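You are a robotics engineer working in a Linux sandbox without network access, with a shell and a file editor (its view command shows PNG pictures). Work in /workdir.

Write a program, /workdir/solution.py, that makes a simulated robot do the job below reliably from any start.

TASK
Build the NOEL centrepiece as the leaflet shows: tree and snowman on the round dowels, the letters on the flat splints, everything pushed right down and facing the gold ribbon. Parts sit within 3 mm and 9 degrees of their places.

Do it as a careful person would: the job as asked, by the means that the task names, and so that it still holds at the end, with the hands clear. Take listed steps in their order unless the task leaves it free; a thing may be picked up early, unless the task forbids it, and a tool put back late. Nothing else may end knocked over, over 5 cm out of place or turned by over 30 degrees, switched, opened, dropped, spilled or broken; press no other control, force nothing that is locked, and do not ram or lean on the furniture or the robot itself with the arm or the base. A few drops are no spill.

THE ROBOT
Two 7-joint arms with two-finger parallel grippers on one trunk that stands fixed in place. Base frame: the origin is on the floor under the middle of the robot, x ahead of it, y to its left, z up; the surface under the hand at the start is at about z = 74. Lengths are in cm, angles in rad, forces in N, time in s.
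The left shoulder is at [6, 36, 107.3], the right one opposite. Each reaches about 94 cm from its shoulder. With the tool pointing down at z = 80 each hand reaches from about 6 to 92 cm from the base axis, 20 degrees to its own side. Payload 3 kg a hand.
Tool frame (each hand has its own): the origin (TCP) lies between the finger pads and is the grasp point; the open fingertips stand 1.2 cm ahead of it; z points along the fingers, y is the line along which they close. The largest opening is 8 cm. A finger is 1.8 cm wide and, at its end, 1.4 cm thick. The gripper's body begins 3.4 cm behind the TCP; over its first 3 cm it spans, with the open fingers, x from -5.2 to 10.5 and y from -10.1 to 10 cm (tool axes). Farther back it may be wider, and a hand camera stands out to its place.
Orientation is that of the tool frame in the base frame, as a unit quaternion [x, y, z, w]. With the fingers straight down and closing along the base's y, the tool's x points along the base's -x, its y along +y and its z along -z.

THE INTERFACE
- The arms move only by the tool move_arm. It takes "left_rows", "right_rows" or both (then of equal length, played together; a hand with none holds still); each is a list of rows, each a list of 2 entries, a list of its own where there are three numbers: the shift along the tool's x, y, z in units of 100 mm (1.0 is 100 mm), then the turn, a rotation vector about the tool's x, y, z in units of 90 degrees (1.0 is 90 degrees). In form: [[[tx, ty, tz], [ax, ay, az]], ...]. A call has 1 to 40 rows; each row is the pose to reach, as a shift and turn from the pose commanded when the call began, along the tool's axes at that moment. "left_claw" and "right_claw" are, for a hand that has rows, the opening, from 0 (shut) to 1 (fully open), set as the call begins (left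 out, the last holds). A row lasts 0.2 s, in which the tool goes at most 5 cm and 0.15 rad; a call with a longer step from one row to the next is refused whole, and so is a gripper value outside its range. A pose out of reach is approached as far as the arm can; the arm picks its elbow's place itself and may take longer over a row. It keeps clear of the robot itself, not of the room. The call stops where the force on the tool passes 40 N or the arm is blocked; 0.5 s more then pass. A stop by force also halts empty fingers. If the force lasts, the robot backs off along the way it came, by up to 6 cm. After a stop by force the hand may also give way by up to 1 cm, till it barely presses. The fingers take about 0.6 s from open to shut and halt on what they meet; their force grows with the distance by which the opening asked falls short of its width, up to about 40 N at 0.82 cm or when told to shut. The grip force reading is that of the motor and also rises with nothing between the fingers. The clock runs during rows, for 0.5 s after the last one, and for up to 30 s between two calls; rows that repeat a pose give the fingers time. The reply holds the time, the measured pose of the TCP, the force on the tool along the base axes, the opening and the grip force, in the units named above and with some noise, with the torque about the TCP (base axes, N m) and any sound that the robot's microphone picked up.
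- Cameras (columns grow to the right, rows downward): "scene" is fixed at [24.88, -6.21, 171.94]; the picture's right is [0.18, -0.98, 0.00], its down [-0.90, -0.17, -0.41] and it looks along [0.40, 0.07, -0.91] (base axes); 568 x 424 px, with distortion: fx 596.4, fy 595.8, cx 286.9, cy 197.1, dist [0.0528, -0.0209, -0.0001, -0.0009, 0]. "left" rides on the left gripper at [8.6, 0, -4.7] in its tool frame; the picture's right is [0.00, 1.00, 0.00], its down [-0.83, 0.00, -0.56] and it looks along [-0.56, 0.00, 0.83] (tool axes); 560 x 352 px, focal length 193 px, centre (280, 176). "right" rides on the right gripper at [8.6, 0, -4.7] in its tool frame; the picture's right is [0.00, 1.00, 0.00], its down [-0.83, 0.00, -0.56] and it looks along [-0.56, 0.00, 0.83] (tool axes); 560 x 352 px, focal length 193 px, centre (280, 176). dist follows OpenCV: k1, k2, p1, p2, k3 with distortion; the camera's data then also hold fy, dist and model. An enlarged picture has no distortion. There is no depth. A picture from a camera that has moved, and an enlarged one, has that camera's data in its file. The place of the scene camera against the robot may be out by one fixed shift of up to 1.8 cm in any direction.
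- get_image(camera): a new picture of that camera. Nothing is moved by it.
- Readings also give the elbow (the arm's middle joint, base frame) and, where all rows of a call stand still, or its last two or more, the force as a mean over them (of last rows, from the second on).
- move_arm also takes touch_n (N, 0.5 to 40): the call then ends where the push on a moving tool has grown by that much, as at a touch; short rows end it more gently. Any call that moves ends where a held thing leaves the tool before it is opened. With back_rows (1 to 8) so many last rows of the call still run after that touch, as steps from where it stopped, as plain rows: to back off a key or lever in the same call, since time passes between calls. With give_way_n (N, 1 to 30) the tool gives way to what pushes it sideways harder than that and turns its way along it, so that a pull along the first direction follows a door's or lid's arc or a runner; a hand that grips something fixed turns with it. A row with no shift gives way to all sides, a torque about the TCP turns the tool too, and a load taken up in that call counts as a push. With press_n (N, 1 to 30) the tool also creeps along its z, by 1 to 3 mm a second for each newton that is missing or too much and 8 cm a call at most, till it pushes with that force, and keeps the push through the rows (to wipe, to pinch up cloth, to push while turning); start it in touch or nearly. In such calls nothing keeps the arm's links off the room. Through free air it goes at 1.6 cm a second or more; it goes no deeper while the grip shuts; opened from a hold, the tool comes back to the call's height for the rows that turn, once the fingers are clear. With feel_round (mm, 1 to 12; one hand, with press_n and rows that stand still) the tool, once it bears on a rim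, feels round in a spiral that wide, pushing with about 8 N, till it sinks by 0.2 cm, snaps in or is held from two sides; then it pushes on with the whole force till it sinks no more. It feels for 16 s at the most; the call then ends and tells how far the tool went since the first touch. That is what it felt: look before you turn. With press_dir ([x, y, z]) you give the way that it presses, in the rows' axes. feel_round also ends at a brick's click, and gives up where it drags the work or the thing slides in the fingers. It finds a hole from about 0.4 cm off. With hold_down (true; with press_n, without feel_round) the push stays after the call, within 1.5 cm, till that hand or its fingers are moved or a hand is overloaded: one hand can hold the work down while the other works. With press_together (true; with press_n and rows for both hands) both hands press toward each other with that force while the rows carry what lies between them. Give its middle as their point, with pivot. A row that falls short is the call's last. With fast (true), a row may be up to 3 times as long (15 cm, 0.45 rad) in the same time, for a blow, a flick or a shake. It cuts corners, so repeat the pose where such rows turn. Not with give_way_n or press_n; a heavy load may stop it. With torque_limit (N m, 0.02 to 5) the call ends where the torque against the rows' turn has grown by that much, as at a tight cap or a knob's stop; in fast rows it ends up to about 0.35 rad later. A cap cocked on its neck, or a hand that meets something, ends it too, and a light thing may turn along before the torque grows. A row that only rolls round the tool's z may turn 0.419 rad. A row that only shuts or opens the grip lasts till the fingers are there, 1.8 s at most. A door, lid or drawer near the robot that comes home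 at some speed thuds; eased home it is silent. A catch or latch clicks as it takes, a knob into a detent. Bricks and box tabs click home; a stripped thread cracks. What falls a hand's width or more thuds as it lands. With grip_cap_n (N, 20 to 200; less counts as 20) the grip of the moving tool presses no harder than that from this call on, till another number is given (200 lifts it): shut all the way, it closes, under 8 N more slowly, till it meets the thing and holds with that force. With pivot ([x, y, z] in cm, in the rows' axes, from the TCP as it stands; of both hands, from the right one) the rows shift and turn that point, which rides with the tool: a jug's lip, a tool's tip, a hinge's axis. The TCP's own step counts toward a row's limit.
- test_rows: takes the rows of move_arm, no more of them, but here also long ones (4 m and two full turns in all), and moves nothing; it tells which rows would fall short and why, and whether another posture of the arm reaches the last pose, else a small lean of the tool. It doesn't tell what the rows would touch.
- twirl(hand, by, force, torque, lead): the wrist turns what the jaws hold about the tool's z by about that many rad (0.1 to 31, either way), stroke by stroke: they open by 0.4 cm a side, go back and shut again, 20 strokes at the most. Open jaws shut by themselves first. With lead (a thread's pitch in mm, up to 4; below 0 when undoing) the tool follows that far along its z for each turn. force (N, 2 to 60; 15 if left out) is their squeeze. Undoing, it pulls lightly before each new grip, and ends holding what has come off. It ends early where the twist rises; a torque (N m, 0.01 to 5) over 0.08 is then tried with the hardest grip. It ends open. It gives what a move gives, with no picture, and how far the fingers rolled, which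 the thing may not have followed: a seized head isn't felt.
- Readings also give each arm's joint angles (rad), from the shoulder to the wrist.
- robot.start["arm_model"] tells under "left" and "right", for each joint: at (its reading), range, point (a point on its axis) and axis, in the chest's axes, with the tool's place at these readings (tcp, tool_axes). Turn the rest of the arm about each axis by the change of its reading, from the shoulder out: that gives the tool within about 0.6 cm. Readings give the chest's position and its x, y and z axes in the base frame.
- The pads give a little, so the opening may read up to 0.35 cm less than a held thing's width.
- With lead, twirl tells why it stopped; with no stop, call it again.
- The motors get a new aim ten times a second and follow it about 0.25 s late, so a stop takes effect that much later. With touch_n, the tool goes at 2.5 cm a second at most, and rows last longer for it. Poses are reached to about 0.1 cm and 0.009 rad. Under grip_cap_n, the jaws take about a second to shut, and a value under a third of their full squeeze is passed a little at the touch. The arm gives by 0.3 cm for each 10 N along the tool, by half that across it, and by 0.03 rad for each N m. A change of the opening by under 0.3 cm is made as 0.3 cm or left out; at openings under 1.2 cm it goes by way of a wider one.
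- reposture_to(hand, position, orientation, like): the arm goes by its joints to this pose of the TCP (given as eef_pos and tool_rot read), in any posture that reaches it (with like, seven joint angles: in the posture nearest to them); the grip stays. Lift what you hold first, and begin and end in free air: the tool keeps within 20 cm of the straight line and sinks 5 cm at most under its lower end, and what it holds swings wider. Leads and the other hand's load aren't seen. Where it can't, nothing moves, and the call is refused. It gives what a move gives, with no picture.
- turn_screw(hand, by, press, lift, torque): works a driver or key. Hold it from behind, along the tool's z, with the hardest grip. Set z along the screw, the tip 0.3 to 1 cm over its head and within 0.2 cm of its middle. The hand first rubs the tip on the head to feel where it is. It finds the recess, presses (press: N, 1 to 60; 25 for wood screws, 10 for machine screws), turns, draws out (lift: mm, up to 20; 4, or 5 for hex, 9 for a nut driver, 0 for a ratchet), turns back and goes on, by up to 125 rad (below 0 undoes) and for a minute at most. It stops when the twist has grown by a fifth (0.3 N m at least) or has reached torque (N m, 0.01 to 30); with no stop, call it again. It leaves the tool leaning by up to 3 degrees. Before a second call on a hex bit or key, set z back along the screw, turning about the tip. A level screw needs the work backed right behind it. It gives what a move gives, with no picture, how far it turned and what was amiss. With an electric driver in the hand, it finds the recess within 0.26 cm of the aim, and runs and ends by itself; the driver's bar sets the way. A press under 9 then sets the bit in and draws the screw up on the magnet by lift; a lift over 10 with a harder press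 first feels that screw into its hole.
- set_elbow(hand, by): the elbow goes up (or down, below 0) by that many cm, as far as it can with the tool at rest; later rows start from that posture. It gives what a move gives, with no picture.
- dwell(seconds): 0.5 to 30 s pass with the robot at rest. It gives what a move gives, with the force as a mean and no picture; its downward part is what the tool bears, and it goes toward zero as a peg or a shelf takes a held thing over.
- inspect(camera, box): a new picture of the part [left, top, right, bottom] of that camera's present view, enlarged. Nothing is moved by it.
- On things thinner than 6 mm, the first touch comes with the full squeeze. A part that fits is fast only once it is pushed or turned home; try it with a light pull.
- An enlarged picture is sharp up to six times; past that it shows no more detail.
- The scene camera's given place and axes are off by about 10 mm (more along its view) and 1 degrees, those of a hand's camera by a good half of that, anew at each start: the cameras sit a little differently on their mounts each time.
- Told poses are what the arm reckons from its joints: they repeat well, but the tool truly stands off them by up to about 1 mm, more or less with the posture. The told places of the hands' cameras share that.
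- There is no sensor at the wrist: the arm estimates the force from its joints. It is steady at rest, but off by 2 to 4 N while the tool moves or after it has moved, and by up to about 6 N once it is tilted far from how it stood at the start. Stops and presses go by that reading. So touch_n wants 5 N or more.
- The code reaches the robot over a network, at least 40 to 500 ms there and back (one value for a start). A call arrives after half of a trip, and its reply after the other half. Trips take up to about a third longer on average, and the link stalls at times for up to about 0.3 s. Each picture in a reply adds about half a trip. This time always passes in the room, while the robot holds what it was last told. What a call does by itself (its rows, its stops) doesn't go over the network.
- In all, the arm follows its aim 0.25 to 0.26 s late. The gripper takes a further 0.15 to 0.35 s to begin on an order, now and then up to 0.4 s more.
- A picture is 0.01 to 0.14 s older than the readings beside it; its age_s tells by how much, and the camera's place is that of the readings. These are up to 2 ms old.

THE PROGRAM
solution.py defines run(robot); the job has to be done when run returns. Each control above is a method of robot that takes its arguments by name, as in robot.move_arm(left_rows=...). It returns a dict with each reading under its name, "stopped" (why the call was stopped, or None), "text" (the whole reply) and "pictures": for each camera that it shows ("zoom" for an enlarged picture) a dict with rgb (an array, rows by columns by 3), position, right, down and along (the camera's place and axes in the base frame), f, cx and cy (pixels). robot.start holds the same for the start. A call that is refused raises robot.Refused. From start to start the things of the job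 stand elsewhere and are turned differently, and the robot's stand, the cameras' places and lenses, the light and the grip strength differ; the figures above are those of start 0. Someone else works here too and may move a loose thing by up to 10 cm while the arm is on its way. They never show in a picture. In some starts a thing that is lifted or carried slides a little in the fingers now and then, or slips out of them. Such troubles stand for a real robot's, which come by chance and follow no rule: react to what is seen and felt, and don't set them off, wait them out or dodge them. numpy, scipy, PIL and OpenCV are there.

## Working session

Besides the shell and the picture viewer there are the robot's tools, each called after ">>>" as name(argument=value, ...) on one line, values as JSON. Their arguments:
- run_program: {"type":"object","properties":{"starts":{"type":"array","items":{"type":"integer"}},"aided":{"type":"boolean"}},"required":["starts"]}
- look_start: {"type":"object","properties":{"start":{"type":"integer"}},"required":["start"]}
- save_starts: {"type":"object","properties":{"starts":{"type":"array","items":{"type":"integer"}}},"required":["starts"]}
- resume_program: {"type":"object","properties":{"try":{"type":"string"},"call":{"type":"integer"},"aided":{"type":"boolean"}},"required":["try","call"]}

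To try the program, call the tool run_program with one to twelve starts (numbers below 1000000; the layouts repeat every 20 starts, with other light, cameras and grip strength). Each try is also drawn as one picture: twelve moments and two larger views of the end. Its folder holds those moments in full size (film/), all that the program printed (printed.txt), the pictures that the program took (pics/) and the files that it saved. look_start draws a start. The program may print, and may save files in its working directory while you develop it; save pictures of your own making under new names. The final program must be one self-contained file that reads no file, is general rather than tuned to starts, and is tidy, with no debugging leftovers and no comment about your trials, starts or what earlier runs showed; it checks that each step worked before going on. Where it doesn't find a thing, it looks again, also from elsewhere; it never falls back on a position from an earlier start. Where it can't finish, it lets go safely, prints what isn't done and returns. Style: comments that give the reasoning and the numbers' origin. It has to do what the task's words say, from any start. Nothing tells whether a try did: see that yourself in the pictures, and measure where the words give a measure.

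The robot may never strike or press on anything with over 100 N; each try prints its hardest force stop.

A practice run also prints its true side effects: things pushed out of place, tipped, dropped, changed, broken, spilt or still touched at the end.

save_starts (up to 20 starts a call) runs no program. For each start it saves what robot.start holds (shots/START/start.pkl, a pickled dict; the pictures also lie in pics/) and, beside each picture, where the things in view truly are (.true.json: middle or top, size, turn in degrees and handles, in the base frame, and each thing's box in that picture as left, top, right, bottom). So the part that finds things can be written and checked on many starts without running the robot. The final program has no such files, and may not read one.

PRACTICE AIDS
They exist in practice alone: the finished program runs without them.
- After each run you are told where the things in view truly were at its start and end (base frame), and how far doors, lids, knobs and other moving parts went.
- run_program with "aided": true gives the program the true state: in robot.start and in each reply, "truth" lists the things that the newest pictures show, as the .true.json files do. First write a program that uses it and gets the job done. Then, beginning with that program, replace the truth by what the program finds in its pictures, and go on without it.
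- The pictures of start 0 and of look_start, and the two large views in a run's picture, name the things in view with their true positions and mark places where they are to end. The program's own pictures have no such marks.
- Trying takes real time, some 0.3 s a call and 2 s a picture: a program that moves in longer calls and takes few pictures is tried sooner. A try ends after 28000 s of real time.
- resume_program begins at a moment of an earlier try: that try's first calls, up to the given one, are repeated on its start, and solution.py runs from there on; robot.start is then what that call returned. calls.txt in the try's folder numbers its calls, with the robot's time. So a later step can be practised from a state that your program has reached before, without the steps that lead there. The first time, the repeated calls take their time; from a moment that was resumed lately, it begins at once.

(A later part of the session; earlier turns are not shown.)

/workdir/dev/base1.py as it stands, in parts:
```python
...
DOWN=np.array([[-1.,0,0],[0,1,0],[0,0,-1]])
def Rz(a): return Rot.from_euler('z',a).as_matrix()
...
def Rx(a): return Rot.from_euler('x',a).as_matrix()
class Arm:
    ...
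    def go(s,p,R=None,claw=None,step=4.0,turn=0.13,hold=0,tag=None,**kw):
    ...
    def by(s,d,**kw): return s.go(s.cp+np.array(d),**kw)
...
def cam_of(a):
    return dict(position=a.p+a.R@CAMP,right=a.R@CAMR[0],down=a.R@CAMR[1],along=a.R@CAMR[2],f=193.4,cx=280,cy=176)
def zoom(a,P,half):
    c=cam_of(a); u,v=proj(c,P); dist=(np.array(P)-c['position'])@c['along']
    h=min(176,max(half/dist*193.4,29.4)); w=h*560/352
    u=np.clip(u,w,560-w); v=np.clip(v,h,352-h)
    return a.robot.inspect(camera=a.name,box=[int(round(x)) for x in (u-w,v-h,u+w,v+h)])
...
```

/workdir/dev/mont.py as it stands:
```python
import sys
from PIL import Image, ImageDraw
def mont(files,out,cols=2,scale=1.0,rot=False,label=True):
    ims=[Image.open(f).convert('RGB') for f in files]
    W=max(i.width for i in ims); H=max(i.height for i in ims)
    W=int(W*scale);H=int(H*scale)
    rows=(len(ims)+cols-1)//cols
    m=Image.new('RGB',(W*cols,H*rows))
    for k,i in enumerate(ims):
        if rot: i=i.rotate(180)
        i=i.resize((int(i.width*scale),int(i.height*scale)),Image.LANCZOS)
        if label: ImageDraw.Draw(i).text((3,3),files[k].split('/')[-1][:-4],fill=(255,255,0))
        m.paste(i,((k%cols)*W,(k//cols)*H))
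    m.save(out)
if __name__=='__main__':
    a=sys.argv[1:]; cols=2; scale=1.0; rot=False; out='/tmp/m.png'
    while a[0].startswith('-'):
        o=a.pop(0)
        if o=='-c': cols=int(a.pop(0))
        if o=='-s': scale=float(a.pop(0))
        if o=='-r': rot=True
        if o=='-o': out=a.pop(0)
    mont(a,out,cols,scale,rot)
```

>>> run_program(starts=[0], aided=true)

```text
start 0: the program ran to its end; ended at 122 s after 77 calls; force stops 0; side effects: none; picture: runs/009_start0/film.png
truly, at the start (base frame, cm): round bamboo dowel middle [74.1, 23.9, 80.4], turned -90.0 degrees; round bamboo dowel middle [74.3, 20.1, 80.4], turned -90.0 degrees; flat bamboo splint middle [54.3, 26.8, 76.5], turned -90.0 degrees; flat bamboo splint middle [54.3, 24.2, 76.5], turned -90.0 degrees; flat bamboo splint middle [54.3, 21.6, 76.5], turned -90.0 degrees; flat bamboo splint middle [54.3, 19.0, 76.5], turned -90.0 degrees; largest green tree tier middle [65.8, 14.0, 75.9], turned -90.0 degrees; large green tree tier middle [48.1, 20.3, 75.7], turned 165.0 degrees; small green tree tier middle [68.3, 23.6, 75.9], turned 31.0 degrees; smallest green tree tier middle [60.3, 19.5, 75.9], turned -107.0 degrees; gold tree star middle [74.2, 12.0, 77.1], turned -90.0 degrees; snowman body middle [74.2, -21.5, 77.1], turned -90.0 degrees; snowman head middle [67.8, -34.7, 76.6], turned 95.0 degrees; black snowman hat middle [63.3, -42.0, 75.9], turned 147.0 degrees; red letter n middle [60.4, -30.0, 78.0], turned 110.0 degrees; red letter o middle [56.3, -25.4, 78.0], turned -90.0 degrees
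truly, at the end (base frame, cm): round bamboo dowel middle [74.1, 23.9, 80.4], turned -90.0 degrees; round bamboo dowel middle [74.3, 20.1, 80.4], turned -90.0 degrees; flat bamboo splint middle [54.3, 26.8, 76.5], turned -90.0 degrees; flat bamboo splint middle [54.3, 24.2, 76.5], turned -90.0 degrees; flat bamboo splint middle [54.3, 21.6, 76.5], turned -90.0 degrees; flat bamboo splint middle [54.3, 19.0, 76.5], turned -90.0 degrees; largest green tree tier middle [65.8, 14.0, 75.9], turned -90.0 degrees; large green tree tier middle [48.1, 20.3, 75.7], turned 165.0 degrees; small green tree tier middle [68.3, 23.6, 75.9], turned 31.0 degrees; smallest green tree tier middle [60.3, 19.5, 75.9], turned -107.0 degrees; gold tree star middle [74.2, 12.0, 77.1], turned -90.0 degrees; snowman body middle [74.2, -21.5, 77.1], turned -90.0 degrees; snowman head middle [67.8, -34.7, 76.6], turned 95.0 degrees; black snowman hat middle [63.2, -42.0, 75.9], turned 145.0 degrees; red letter n middle [60.4, -30.0, 78.0], turned 110.0 degrees; red letter o middle [56.3, -25.3, 78.0], turned -90.0 degrees
{'position': array([ 49.99,  24.73, 107.57]), 'right': array([ 1.  , -0.  ,  0.01]), 'down': array([-0.01, -0.  ,  1.  ]), 'along': array([-0., -1., -0.]), 'f': 193.4, 'cx': 280, 'cy': 176} [ 49.94   7.74 107.49]
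at 6.9 cmd [ 70.02 -26.64  80.4 ] p [ 70.01 -26.61  80.37] F [ 0.3 -0.5 -0.3] w 3.03 g 0.1 
grip 8.1 cmd [ 70.02 -26.64  80.4 ] p [ 70.01 -26.62  80.41] F [-0.1 -2.5  3.8] w 0.85 g 39.8 
under 16.2 cmd [ 49.94   2.24 107.49] p [ 49.93   2.22 107.48] F [-2.1  1.4 -2.1] w 0.85 g 40.2 
at 28.9 cmd [ 55.2 -33.6  80.6] p [ 55.19 -33.54  80.55] F [-3.6 -1.9  0.2] w 3.06 g 0.2 
grip 30.2 cmd [ 55.2 -33.6  80.6] p [ 55.16 -33.55  80.63] F [-2.  -2.   2.5] w 0.85 g 40.4 
under 38.3 cmd [ 49.94   2.04 107.49] p [ 49.97   1.96 107.46] F [-3.   1.7 -2.3] w 0.85 g 40.3 
at 50.9 cmd [ 56.3 -25.4  80.6] p [ 56.31 -25.38  80.63] F [-0.7 -0.2  0.6] w 3.06 g 0.1 
grip 52.1 cmd [ 56.3 -25.4  80.6] p [ 56.32 -25.38  80.65] F [0.8 0.3 3.7] w 0.88 g 40.3 
under 60.6 cmd [ 49.94   2.04 107.49] p [ 49.93   2.02 107.52] F [ 0.   2.4 -1.6] w 0.88 g 40.0 
at 73.7 cmd [ 60.98 -31.6   80.6 ] p [ 60.96 -31.62  80.57] F [-1.8  0.9 -0.3] w 2.89 g 0.0 
grip 74.9 cmd [ 60.98 -31.6   80.6 ] p [ 61.01 -31.6   80.62] F [-2.2  0.2  2.2] w 0.88 g 39.6 
under 84.1 cmd [ 49.94   2.04 107.49] p [ 49.98   2.01 107.47] F [ 0.   0.6 -1.4] w 0.88 g 40.4 
at 98.0 cmd [ 63.3 -42.   76.7] p [ 63.3  -41.99  76.67] F [0.9 0.8 1. ] w 4.39 g 0.1 
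grip 99.3 cmd [ 63.3 -42.   76.7] p [ 63.29 -41.99  76.66] F [1.  0.7 0.7] w 1.22 g 40.0 
under 108.2 cmd [ 49.94   5.94 107.49] p [ 49.94   5.98 107.51] F [-0.7  2.8 -1.3] w 1.19 g 39.5
```

```bash
cd /workdir/runs/009_start0/pics; python3 /workdir/dev/mont.py -r -c 4 -s 0.75 -o /tmp/m1.png *_zoom.png
```

```text
(no output)
```

View /tmp/m1.png

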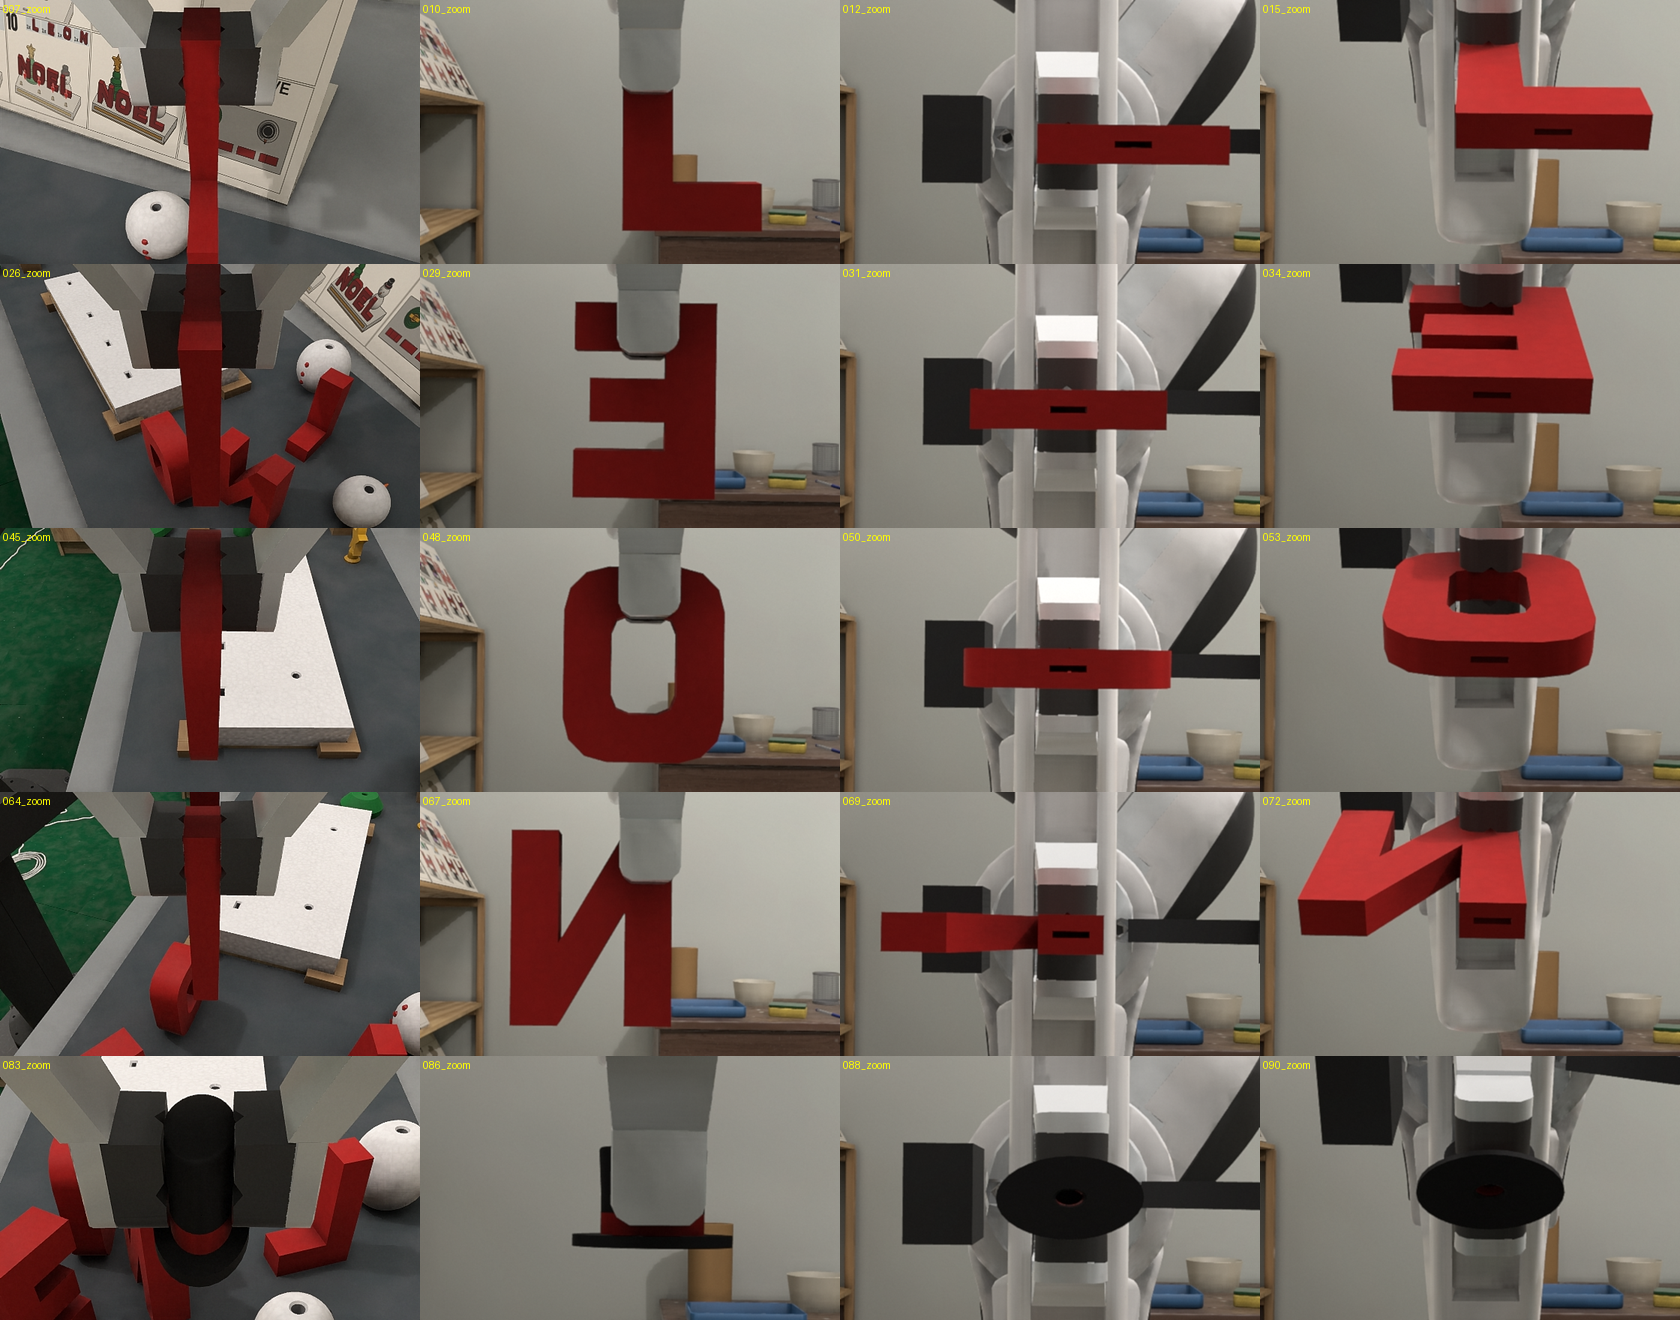

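```bash
cd /workdir
cat dev/base1.py > solution.py; cat >> solution.py <<'EOF'
def run(robot):
    L=Arm(robot,'left'); R=Arm(robot,'right')
    d=np.radians
    def show(A,B,sg,xy,z,yaw,size,depth,half,under=False,op=0.9):
        cam=cam_of(B); spot=cam['position']+cam['along']*17
        RR=Rz(yaw)@DOWN
        A.go([*xy,93],RR,claw=(size+op)/8)
        A.go([*xy,z],step=2,touch_n=8)
        print('at',A.p)
        A.by([0,0,0],claw=(size-0.3)/8,hold=2); print('grip',size,A.w,A.g)
        A.by([0,0,14],step=3); print('up',A.w,A.g)
        A.go(spot+[0,0,depth/2],Rz(sg*np.pi/2)@DOWN)
        zoom(B,spot,half)
        A.go(spot+[0,0,depth/2],DOWN)
        zoom(B,spot,half)
        zoom(A,A.p-[0,0,depth/2],half)
        if under:
            A.go(spot+[0,-sg*depth,0],Rx(sg*1.3)@DOWN)
            zoom(B,spot,half)
        A.go([*xy,z+14],RR)
        A.go([*xy,z+0.05],step=2)
        s=''
        for k in (0.6,0.9,1.3):
            A.by([0,0,0],claw=max(0,(size-k)/8),hold=1); s+=f' ask {size-k:.2f} w {A.w} g {A.g};'
        print(s)
        A.by([0,0,0],claw=(size+op)/8)
        A.by([0,0,14])
    R.go([50,-16,112],Rx(0.97)@Rz(np.pi/2)@DOWN)
    show(L,R,-1,(74.25,12.0),77.9,d(-90),0.6,2.5,3,True,op=1.5)
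    show(L,R,-1,(65.85,14.0),76.25,d(-90),5.4,0.8,2.5,True)
    show(L,R,-1,(68.3,23.6),76.25,d(0),3.5,0.8,2.5)
    show(L,R,-1,(60.3,19.5),76.25,d(0),2.5,0.8,2.5)
    L.go([50,30,110],DOWN);R.go([50,-30,110],DOWN)
    L.go([50,16,112],Rx(-0.97)@Rz(-np.pi/2)@DOWN)
    show(R,L,1,(74.2,-21.5),77.75,d(45),4.7,1.0,3,True)
    show(R,L,1,(67.8,-34.7),77.45,d(0),3.7,1.0,3)
    R.go([56.3,-25.4,93],Rz(np.pi/2)@DOWN,claw=0.36)
    R.go([56.3,-25.4,80.6])
    for k in (1.8,1.5,1.2,0.9):
        R.by([0,0,0],claw=k/8,hold=1); print(k,R.w,R.g)
    R.by([0,0,0],claw=0.36);R.by([0,0,14])
EOF
```

```text
(no output)
```

>>> run_program(starts=[0], aided=true)

```text
start 0: the program ran to its end; ended at 223 s after 114 calls; force stops 5, the hardest at 58 N; side effects: none; picture: runs/010_start0/film.png
truly, at the start (base frame, cm): round bamboo dowel middle [74.1, 23.9, 80.4], turned -90.0 degrees; round bamboo dowel middle [74.3, 20.1, 80.4], turned -90.0 degrees; flat bamboo splint middle [54.3, 26.8, 76.5], turned -90.0 degrees; flat bamboo splint middle [54.3, 24.2, 76.5], turned -90.0 degrees; flat bamboo splint middle [54.3, 21.6, 76.5], turned -90.0 degrees; flat bamboo splint middle [54.3, 19.0, 76.5], turned -90.0 degrees; largest green tree tier middle [65.8, 14.0, 75.9], turned -90.0 degrees; large green tree tier middle [48.1, 20.3, 75.7], turned 165.0 degrees; small green tree tier middle [68.3, 23.6, 75.9], turned 31.0 degrees; smallest green tree tier middle [60.3, 19.5, 75.9], turned -107.0 degrees; gold tree star middle [74.2, 12.0, 77.1], turned -90.0 degrees; snowman body middle [74.2, -21.5, 77.1], turned -90.0 degrees; snowman head middle [67.8, -34.7, 76.6], turned 95.0 degrees; black snowman hat middle [63.3, -42.0, 75.9], turned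 147.0 degrees; red letter n middle [60.4, -30.0, 78.0], turned 110.0 degrees; red letter o middle [56.3, -25.4, 78.0], turned -90.0 degrees
truly, at the end (base frame, cm): round bamboo dowel middle [74.5, 24.1, 80.3], turned -106.0 degrees; round bamboo dowel middle [74.2, 20.0, 80.3], turned -92.0 degrees; flat bamboo splint middle [54.3, 26.8, 76.5], turned -90.0 degrees; flat bamboo splint middle [54.3, 24.2, 76.5], turned -90.0 degrees; flat bamboo splint middle [54.3, 21.6, 76.5], turned -90.0 degrees; flat bamboo splint middle [54.3, 19.0, 76.5], turned -90.0 degrees; largest green tree tier middle [65.8, 14.0, 75.9], turned -90.0 degrees; large green tree tier middle [48.1, 20.3, 75.7], turned 165.0 degrees; small green tree tier middle [68.3, 23.6, 75.9], turned 31.0 degrees; smallest green tree tier middle [60.3, 19.5, 75.9], turned -107.0 degrees; gold tree star middle [64.6, -6.9, 78.4], turned -27.0 degrees; snowman body middle [74.2, -21.5, 77.1], turned -90.0 degrees; snowman head middle [58.9, -2.7, 79.9], turned -113.0 degrees; red letter n middle [60.4, -30.1, 78.0], turned 110.0 degrees; red letter o middle [56.3, -25.3, 78.0], turned -90.0 degrees; red letter e middle [55.2, -33.6, 78.0], turned 61.0 degrees
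8;
at [55.08 -6.19 87.64]
grip 5.4 5.07 0.1
up 5.07 0.0
 ask 4.80 w 4.76 g 0.2; ask 4.50 w 4.45 g 0.1; ask 4.10 w 4.11 g 0.0;
None 80.5 cmd [68.3  23.6  76.25] p [59.12  8.13 78.38] F [1.  0.6 0. ] w 4.45 g 0.0 {'stopped': "stopped in row 9 (left hand): the force on the tool changed by as much as was asked; the commanded pose now lies on the row's line, as far along as the tool got"}
at [59.12  8.13 78.38]
grip 3.5 3.26 0.5
up 3.23 0.1
None 94.8 cmd [68.3 23.6 76.3] p [71.18 25.25 80.89] F [-4.6  0.1  6.8] w 3.23 g 0.2 {'stopped': 'stopped in row 3 (left hand): the force on the tool passed its limit at 58 N (the readings are from after the stop); the commanded pose is now the measured one'}
 ask 2.90 w 2.92 g 0.1; ask 2.60 w 2.65 g 0.1; ask 2.20 w 2.24 g 0.1;
at [59.68 19.05 82.52]
grip 2.5 2.24 0.0
up 2.24 0.1
 ask 1.90 w 1.94 g 0.1; ask 1.60 w 1.63 g 0.1; ask 1.20 w 1.22 g 0.1;
None 150.8 cmd [ 74.2  -21.5   77.75] p [ 75.74 -23.27  80.39] F [-1.7 -0.1  0.9] w 5.61 g 0.0 {'stopped': "stopped in row 8 (right hand): the force on the tool changed by as much as was asked; the commanded pose now lies on the row's line, as far along as the tool got"}
at [ 75.74 -23.27  80.39]
grip 4.7 4.39 0.1
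up 4.39 0.0
None 170.0 cmd [ 74.2 -21.5  77.8] p [ 71.31 -29.03  82.34] F [-2.4 -1.4  0.5] w 4.39 g 0.0 {'stopped': 'stopped in row 5 (right hand): the force on the tool passed its limit at 40 N (the readings are from after the stop); the commanded pose is now the measured one'}
 ask 4.10 w 4.11 g 0.1; ask 3.80 w 3.81 g 0.2; ask 3.40 w 3.4 g 0.0;
at [ 67.21 -34.23  77.43]
grip 3.7 3.43 1.2
up 3.43 1.7
None 198.8 cmd [ 67.8  -34.7   91.45] p [ 59.   -15.78  99.45] F [-0.6  0.9 -0.4] w 3.4 g 0.0 {'stopped': 'stopped in row 8 (right hand): the held thing left the tool; the commanded pose is now the measured one', 'heard': 'thud'}
None 202.4 cmd [ 67.8 -34.7  77.5] p [ 59.55 -33.09  82.01] F [-1.  -1.6  2.7] w 3.4 g 0.0 {'stopped': 'stopped in row 15 (right hand): the force on the tool passed its limit at 40 N (the readings are from after the stop); the commanded pose is now the measured one'}
 ask 3.10 w 3.09 g 0.3; ask 2.80 w 2.79 g 0.1; ask 2.40 w 2.38 g 0.1;
None 214.4 cmd [ 56.3 -25.4  80.6] p [ 60.12 -24.6   82.  ] F [-2.3 -1.   3.1] w 2.89 g 0.1 {'stopped': 'stopped in row 4 (right hand): the force on the tool passed its limit at 40 N (the readings are from after the stop); the commanded pose is now the measured one'}
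1.8 1.8 0.1
1.5 1.5 0.1
1.2 1.19 0.0
0.9 0.99 0.1
```

```bash
cd /workdir/runs/010_start0/pics; python3 /workdir/dev/mont.py -r -c 5 -s 0.6 -o /tmp/m1.png *_zoom.png
```

```text
(no output)
```

View /tmp/m1.png

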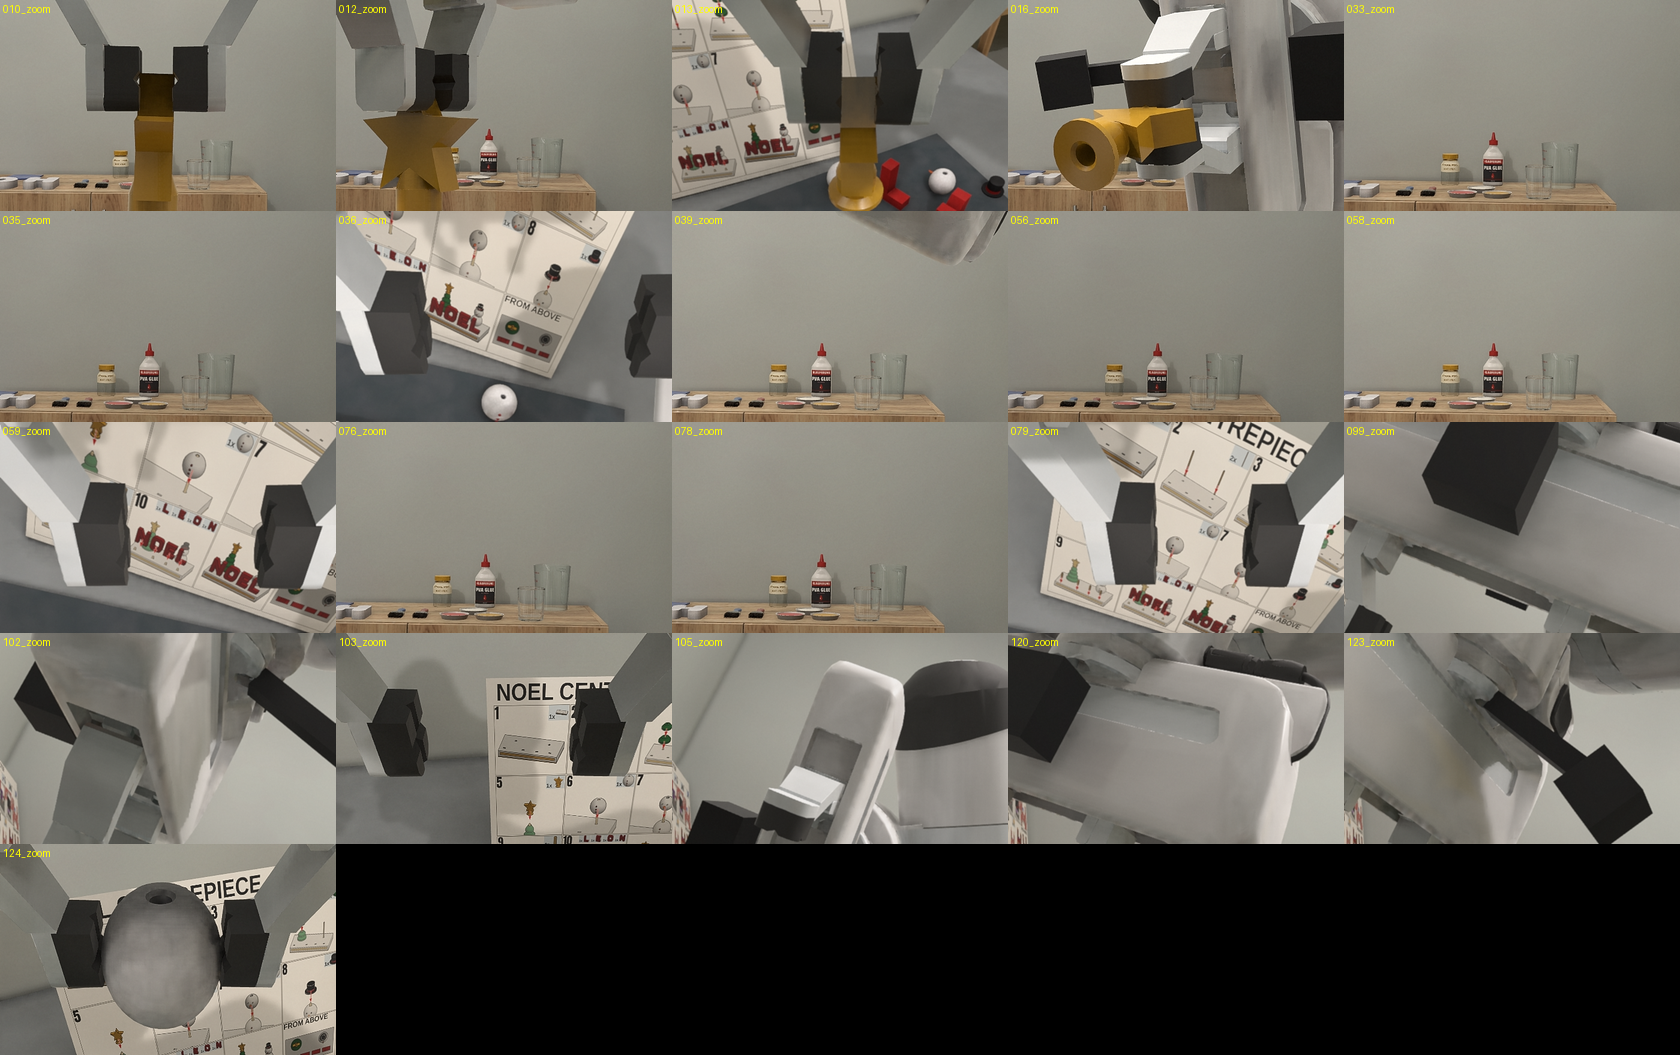

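```bash
cd /workdir/runs/010_start0; head -12 printed.txt | cut -c1-400; sed -n 1,22p calls.txt | cut -c1-200
```

```text
None 13.2 cmd [74.25 12.   77.9 ] p [74.37 12.03 79.51] F [ 1.1 -0.7  0.3] w 2.14 g 0.0 {'stopped': "stopped in row 8 (left hand): the force on the tool changed by as much as was asked; the commanded pose now lies on the row's line, as far along as the tool got"}
at [74.37 12.03 79.51]
grip 0.6 0.92 26.9
up 0.92 26.9
None 21.9 cmd [ 49.95  -7.74 108.71] p [ 48.77  -7.85 108.71] F [-2.4  3.8  1.5] w 0.92 g 27.4 {'stopped': 'stopped in row 12 (right hand): the force on the tool passed its limit at 47 N (the readings are from after the stop) (hand on the other arm); the commanded pose is now the measured one'}
 ask 0.00 w 0.88 g 40.0; ask -0.30 w 0.88 g 40.6; ask -0.70 w 0.88 g 39.8;
at [55.08 -6.19 87.64]
grip 5.4 5.07 0.1
up 5.07 0.0
 ask 4.80 w 4.76 g 0.2; ask 4.50 w 4.45 g 0.1; ask 4.10 w 4.11 g 0.0;
None 80.5 cmd [68.3  23.6  76.25] p [59.12  8.13 78.38] F [1.  0.6 0. ] w 4.45 g 0.0 {'stopped': "stopped in row 9 (left hand): the force on the tool changed by as much as was asked; the commanded pose now lies on the row's line, as far along as the tool got"}
at [59.12  8.13 78.38]
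1 3.4 s move_arm
2 6.6 s move_arm
3 13.2 s move_arm
4 14.8 s move_arm
5 16.4 s move_arm
6 18.9 s move_arm
7 19.0 s inspect
8 21.9 s move_arm
9 22.0 s inspect
10 22.2 s inspect
11 25.0 s move_arm
12 25.1 s inspect
13 28.4 s move_arm
14 30.6 s move_arm
15 31.6 s move_arm
16 32.7 s move_arm
17 33.8 s move_arm
18 35.0 s move_arm
19 36.5 s move_arm
20 38.0 s move_arm
21 45.3 s move_arm
22 46.7 s move_arm
```

```bash
cd /workdir
python3 dev/mont.py -c 4 -s 0.74 -o /tmp/m1.png $(for i in $(seq 8 19); do echo shots/$i/pics/000_scene.png; done)
python3 -c "
import pickle,numpy as np
from scipy.spatial.transform import Rotation as Rot
M=[];A=[];P=[]
for i in range(20):
    s=pickle.load(open(f'shots/{i}/start.pkl','rb'))
    for n in ('left','right'):
        c=s['pictures'][n]; m=s['arm_model'][n]
        R=Rot.from_quat(s[n+'_tool_rot']).as_matrix()
        M.append(R.T@(c['position']-s[n+'_eef_pos'])); A.append(R.T@c['along']); P.append(s[n+'_eef_pos'])
print(np.mean(M,0),np.std(M,0),np.mean(A,0),np.std(A,0)); P=np.array(P); print(P[::2].min(0),P[::2].max(0),P[1::2].min(0),P[1::2].max(0))
"
```

```text
[ 8.57929146e+00 -4.28487267e-03 -4.63293474e+00] [0.04922793 0.04794057 0.04408676] [-5.62541297e-01 -4.26240333e-05  8.26780642e-01] [0.00068326 0.00100969 0.00046772]
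[ 40.82   4.38 100.67] [ 65.19  39.   110.38] [ 46.59 -38.34  99.41] [ 64.73  -7.31 109.66]
```

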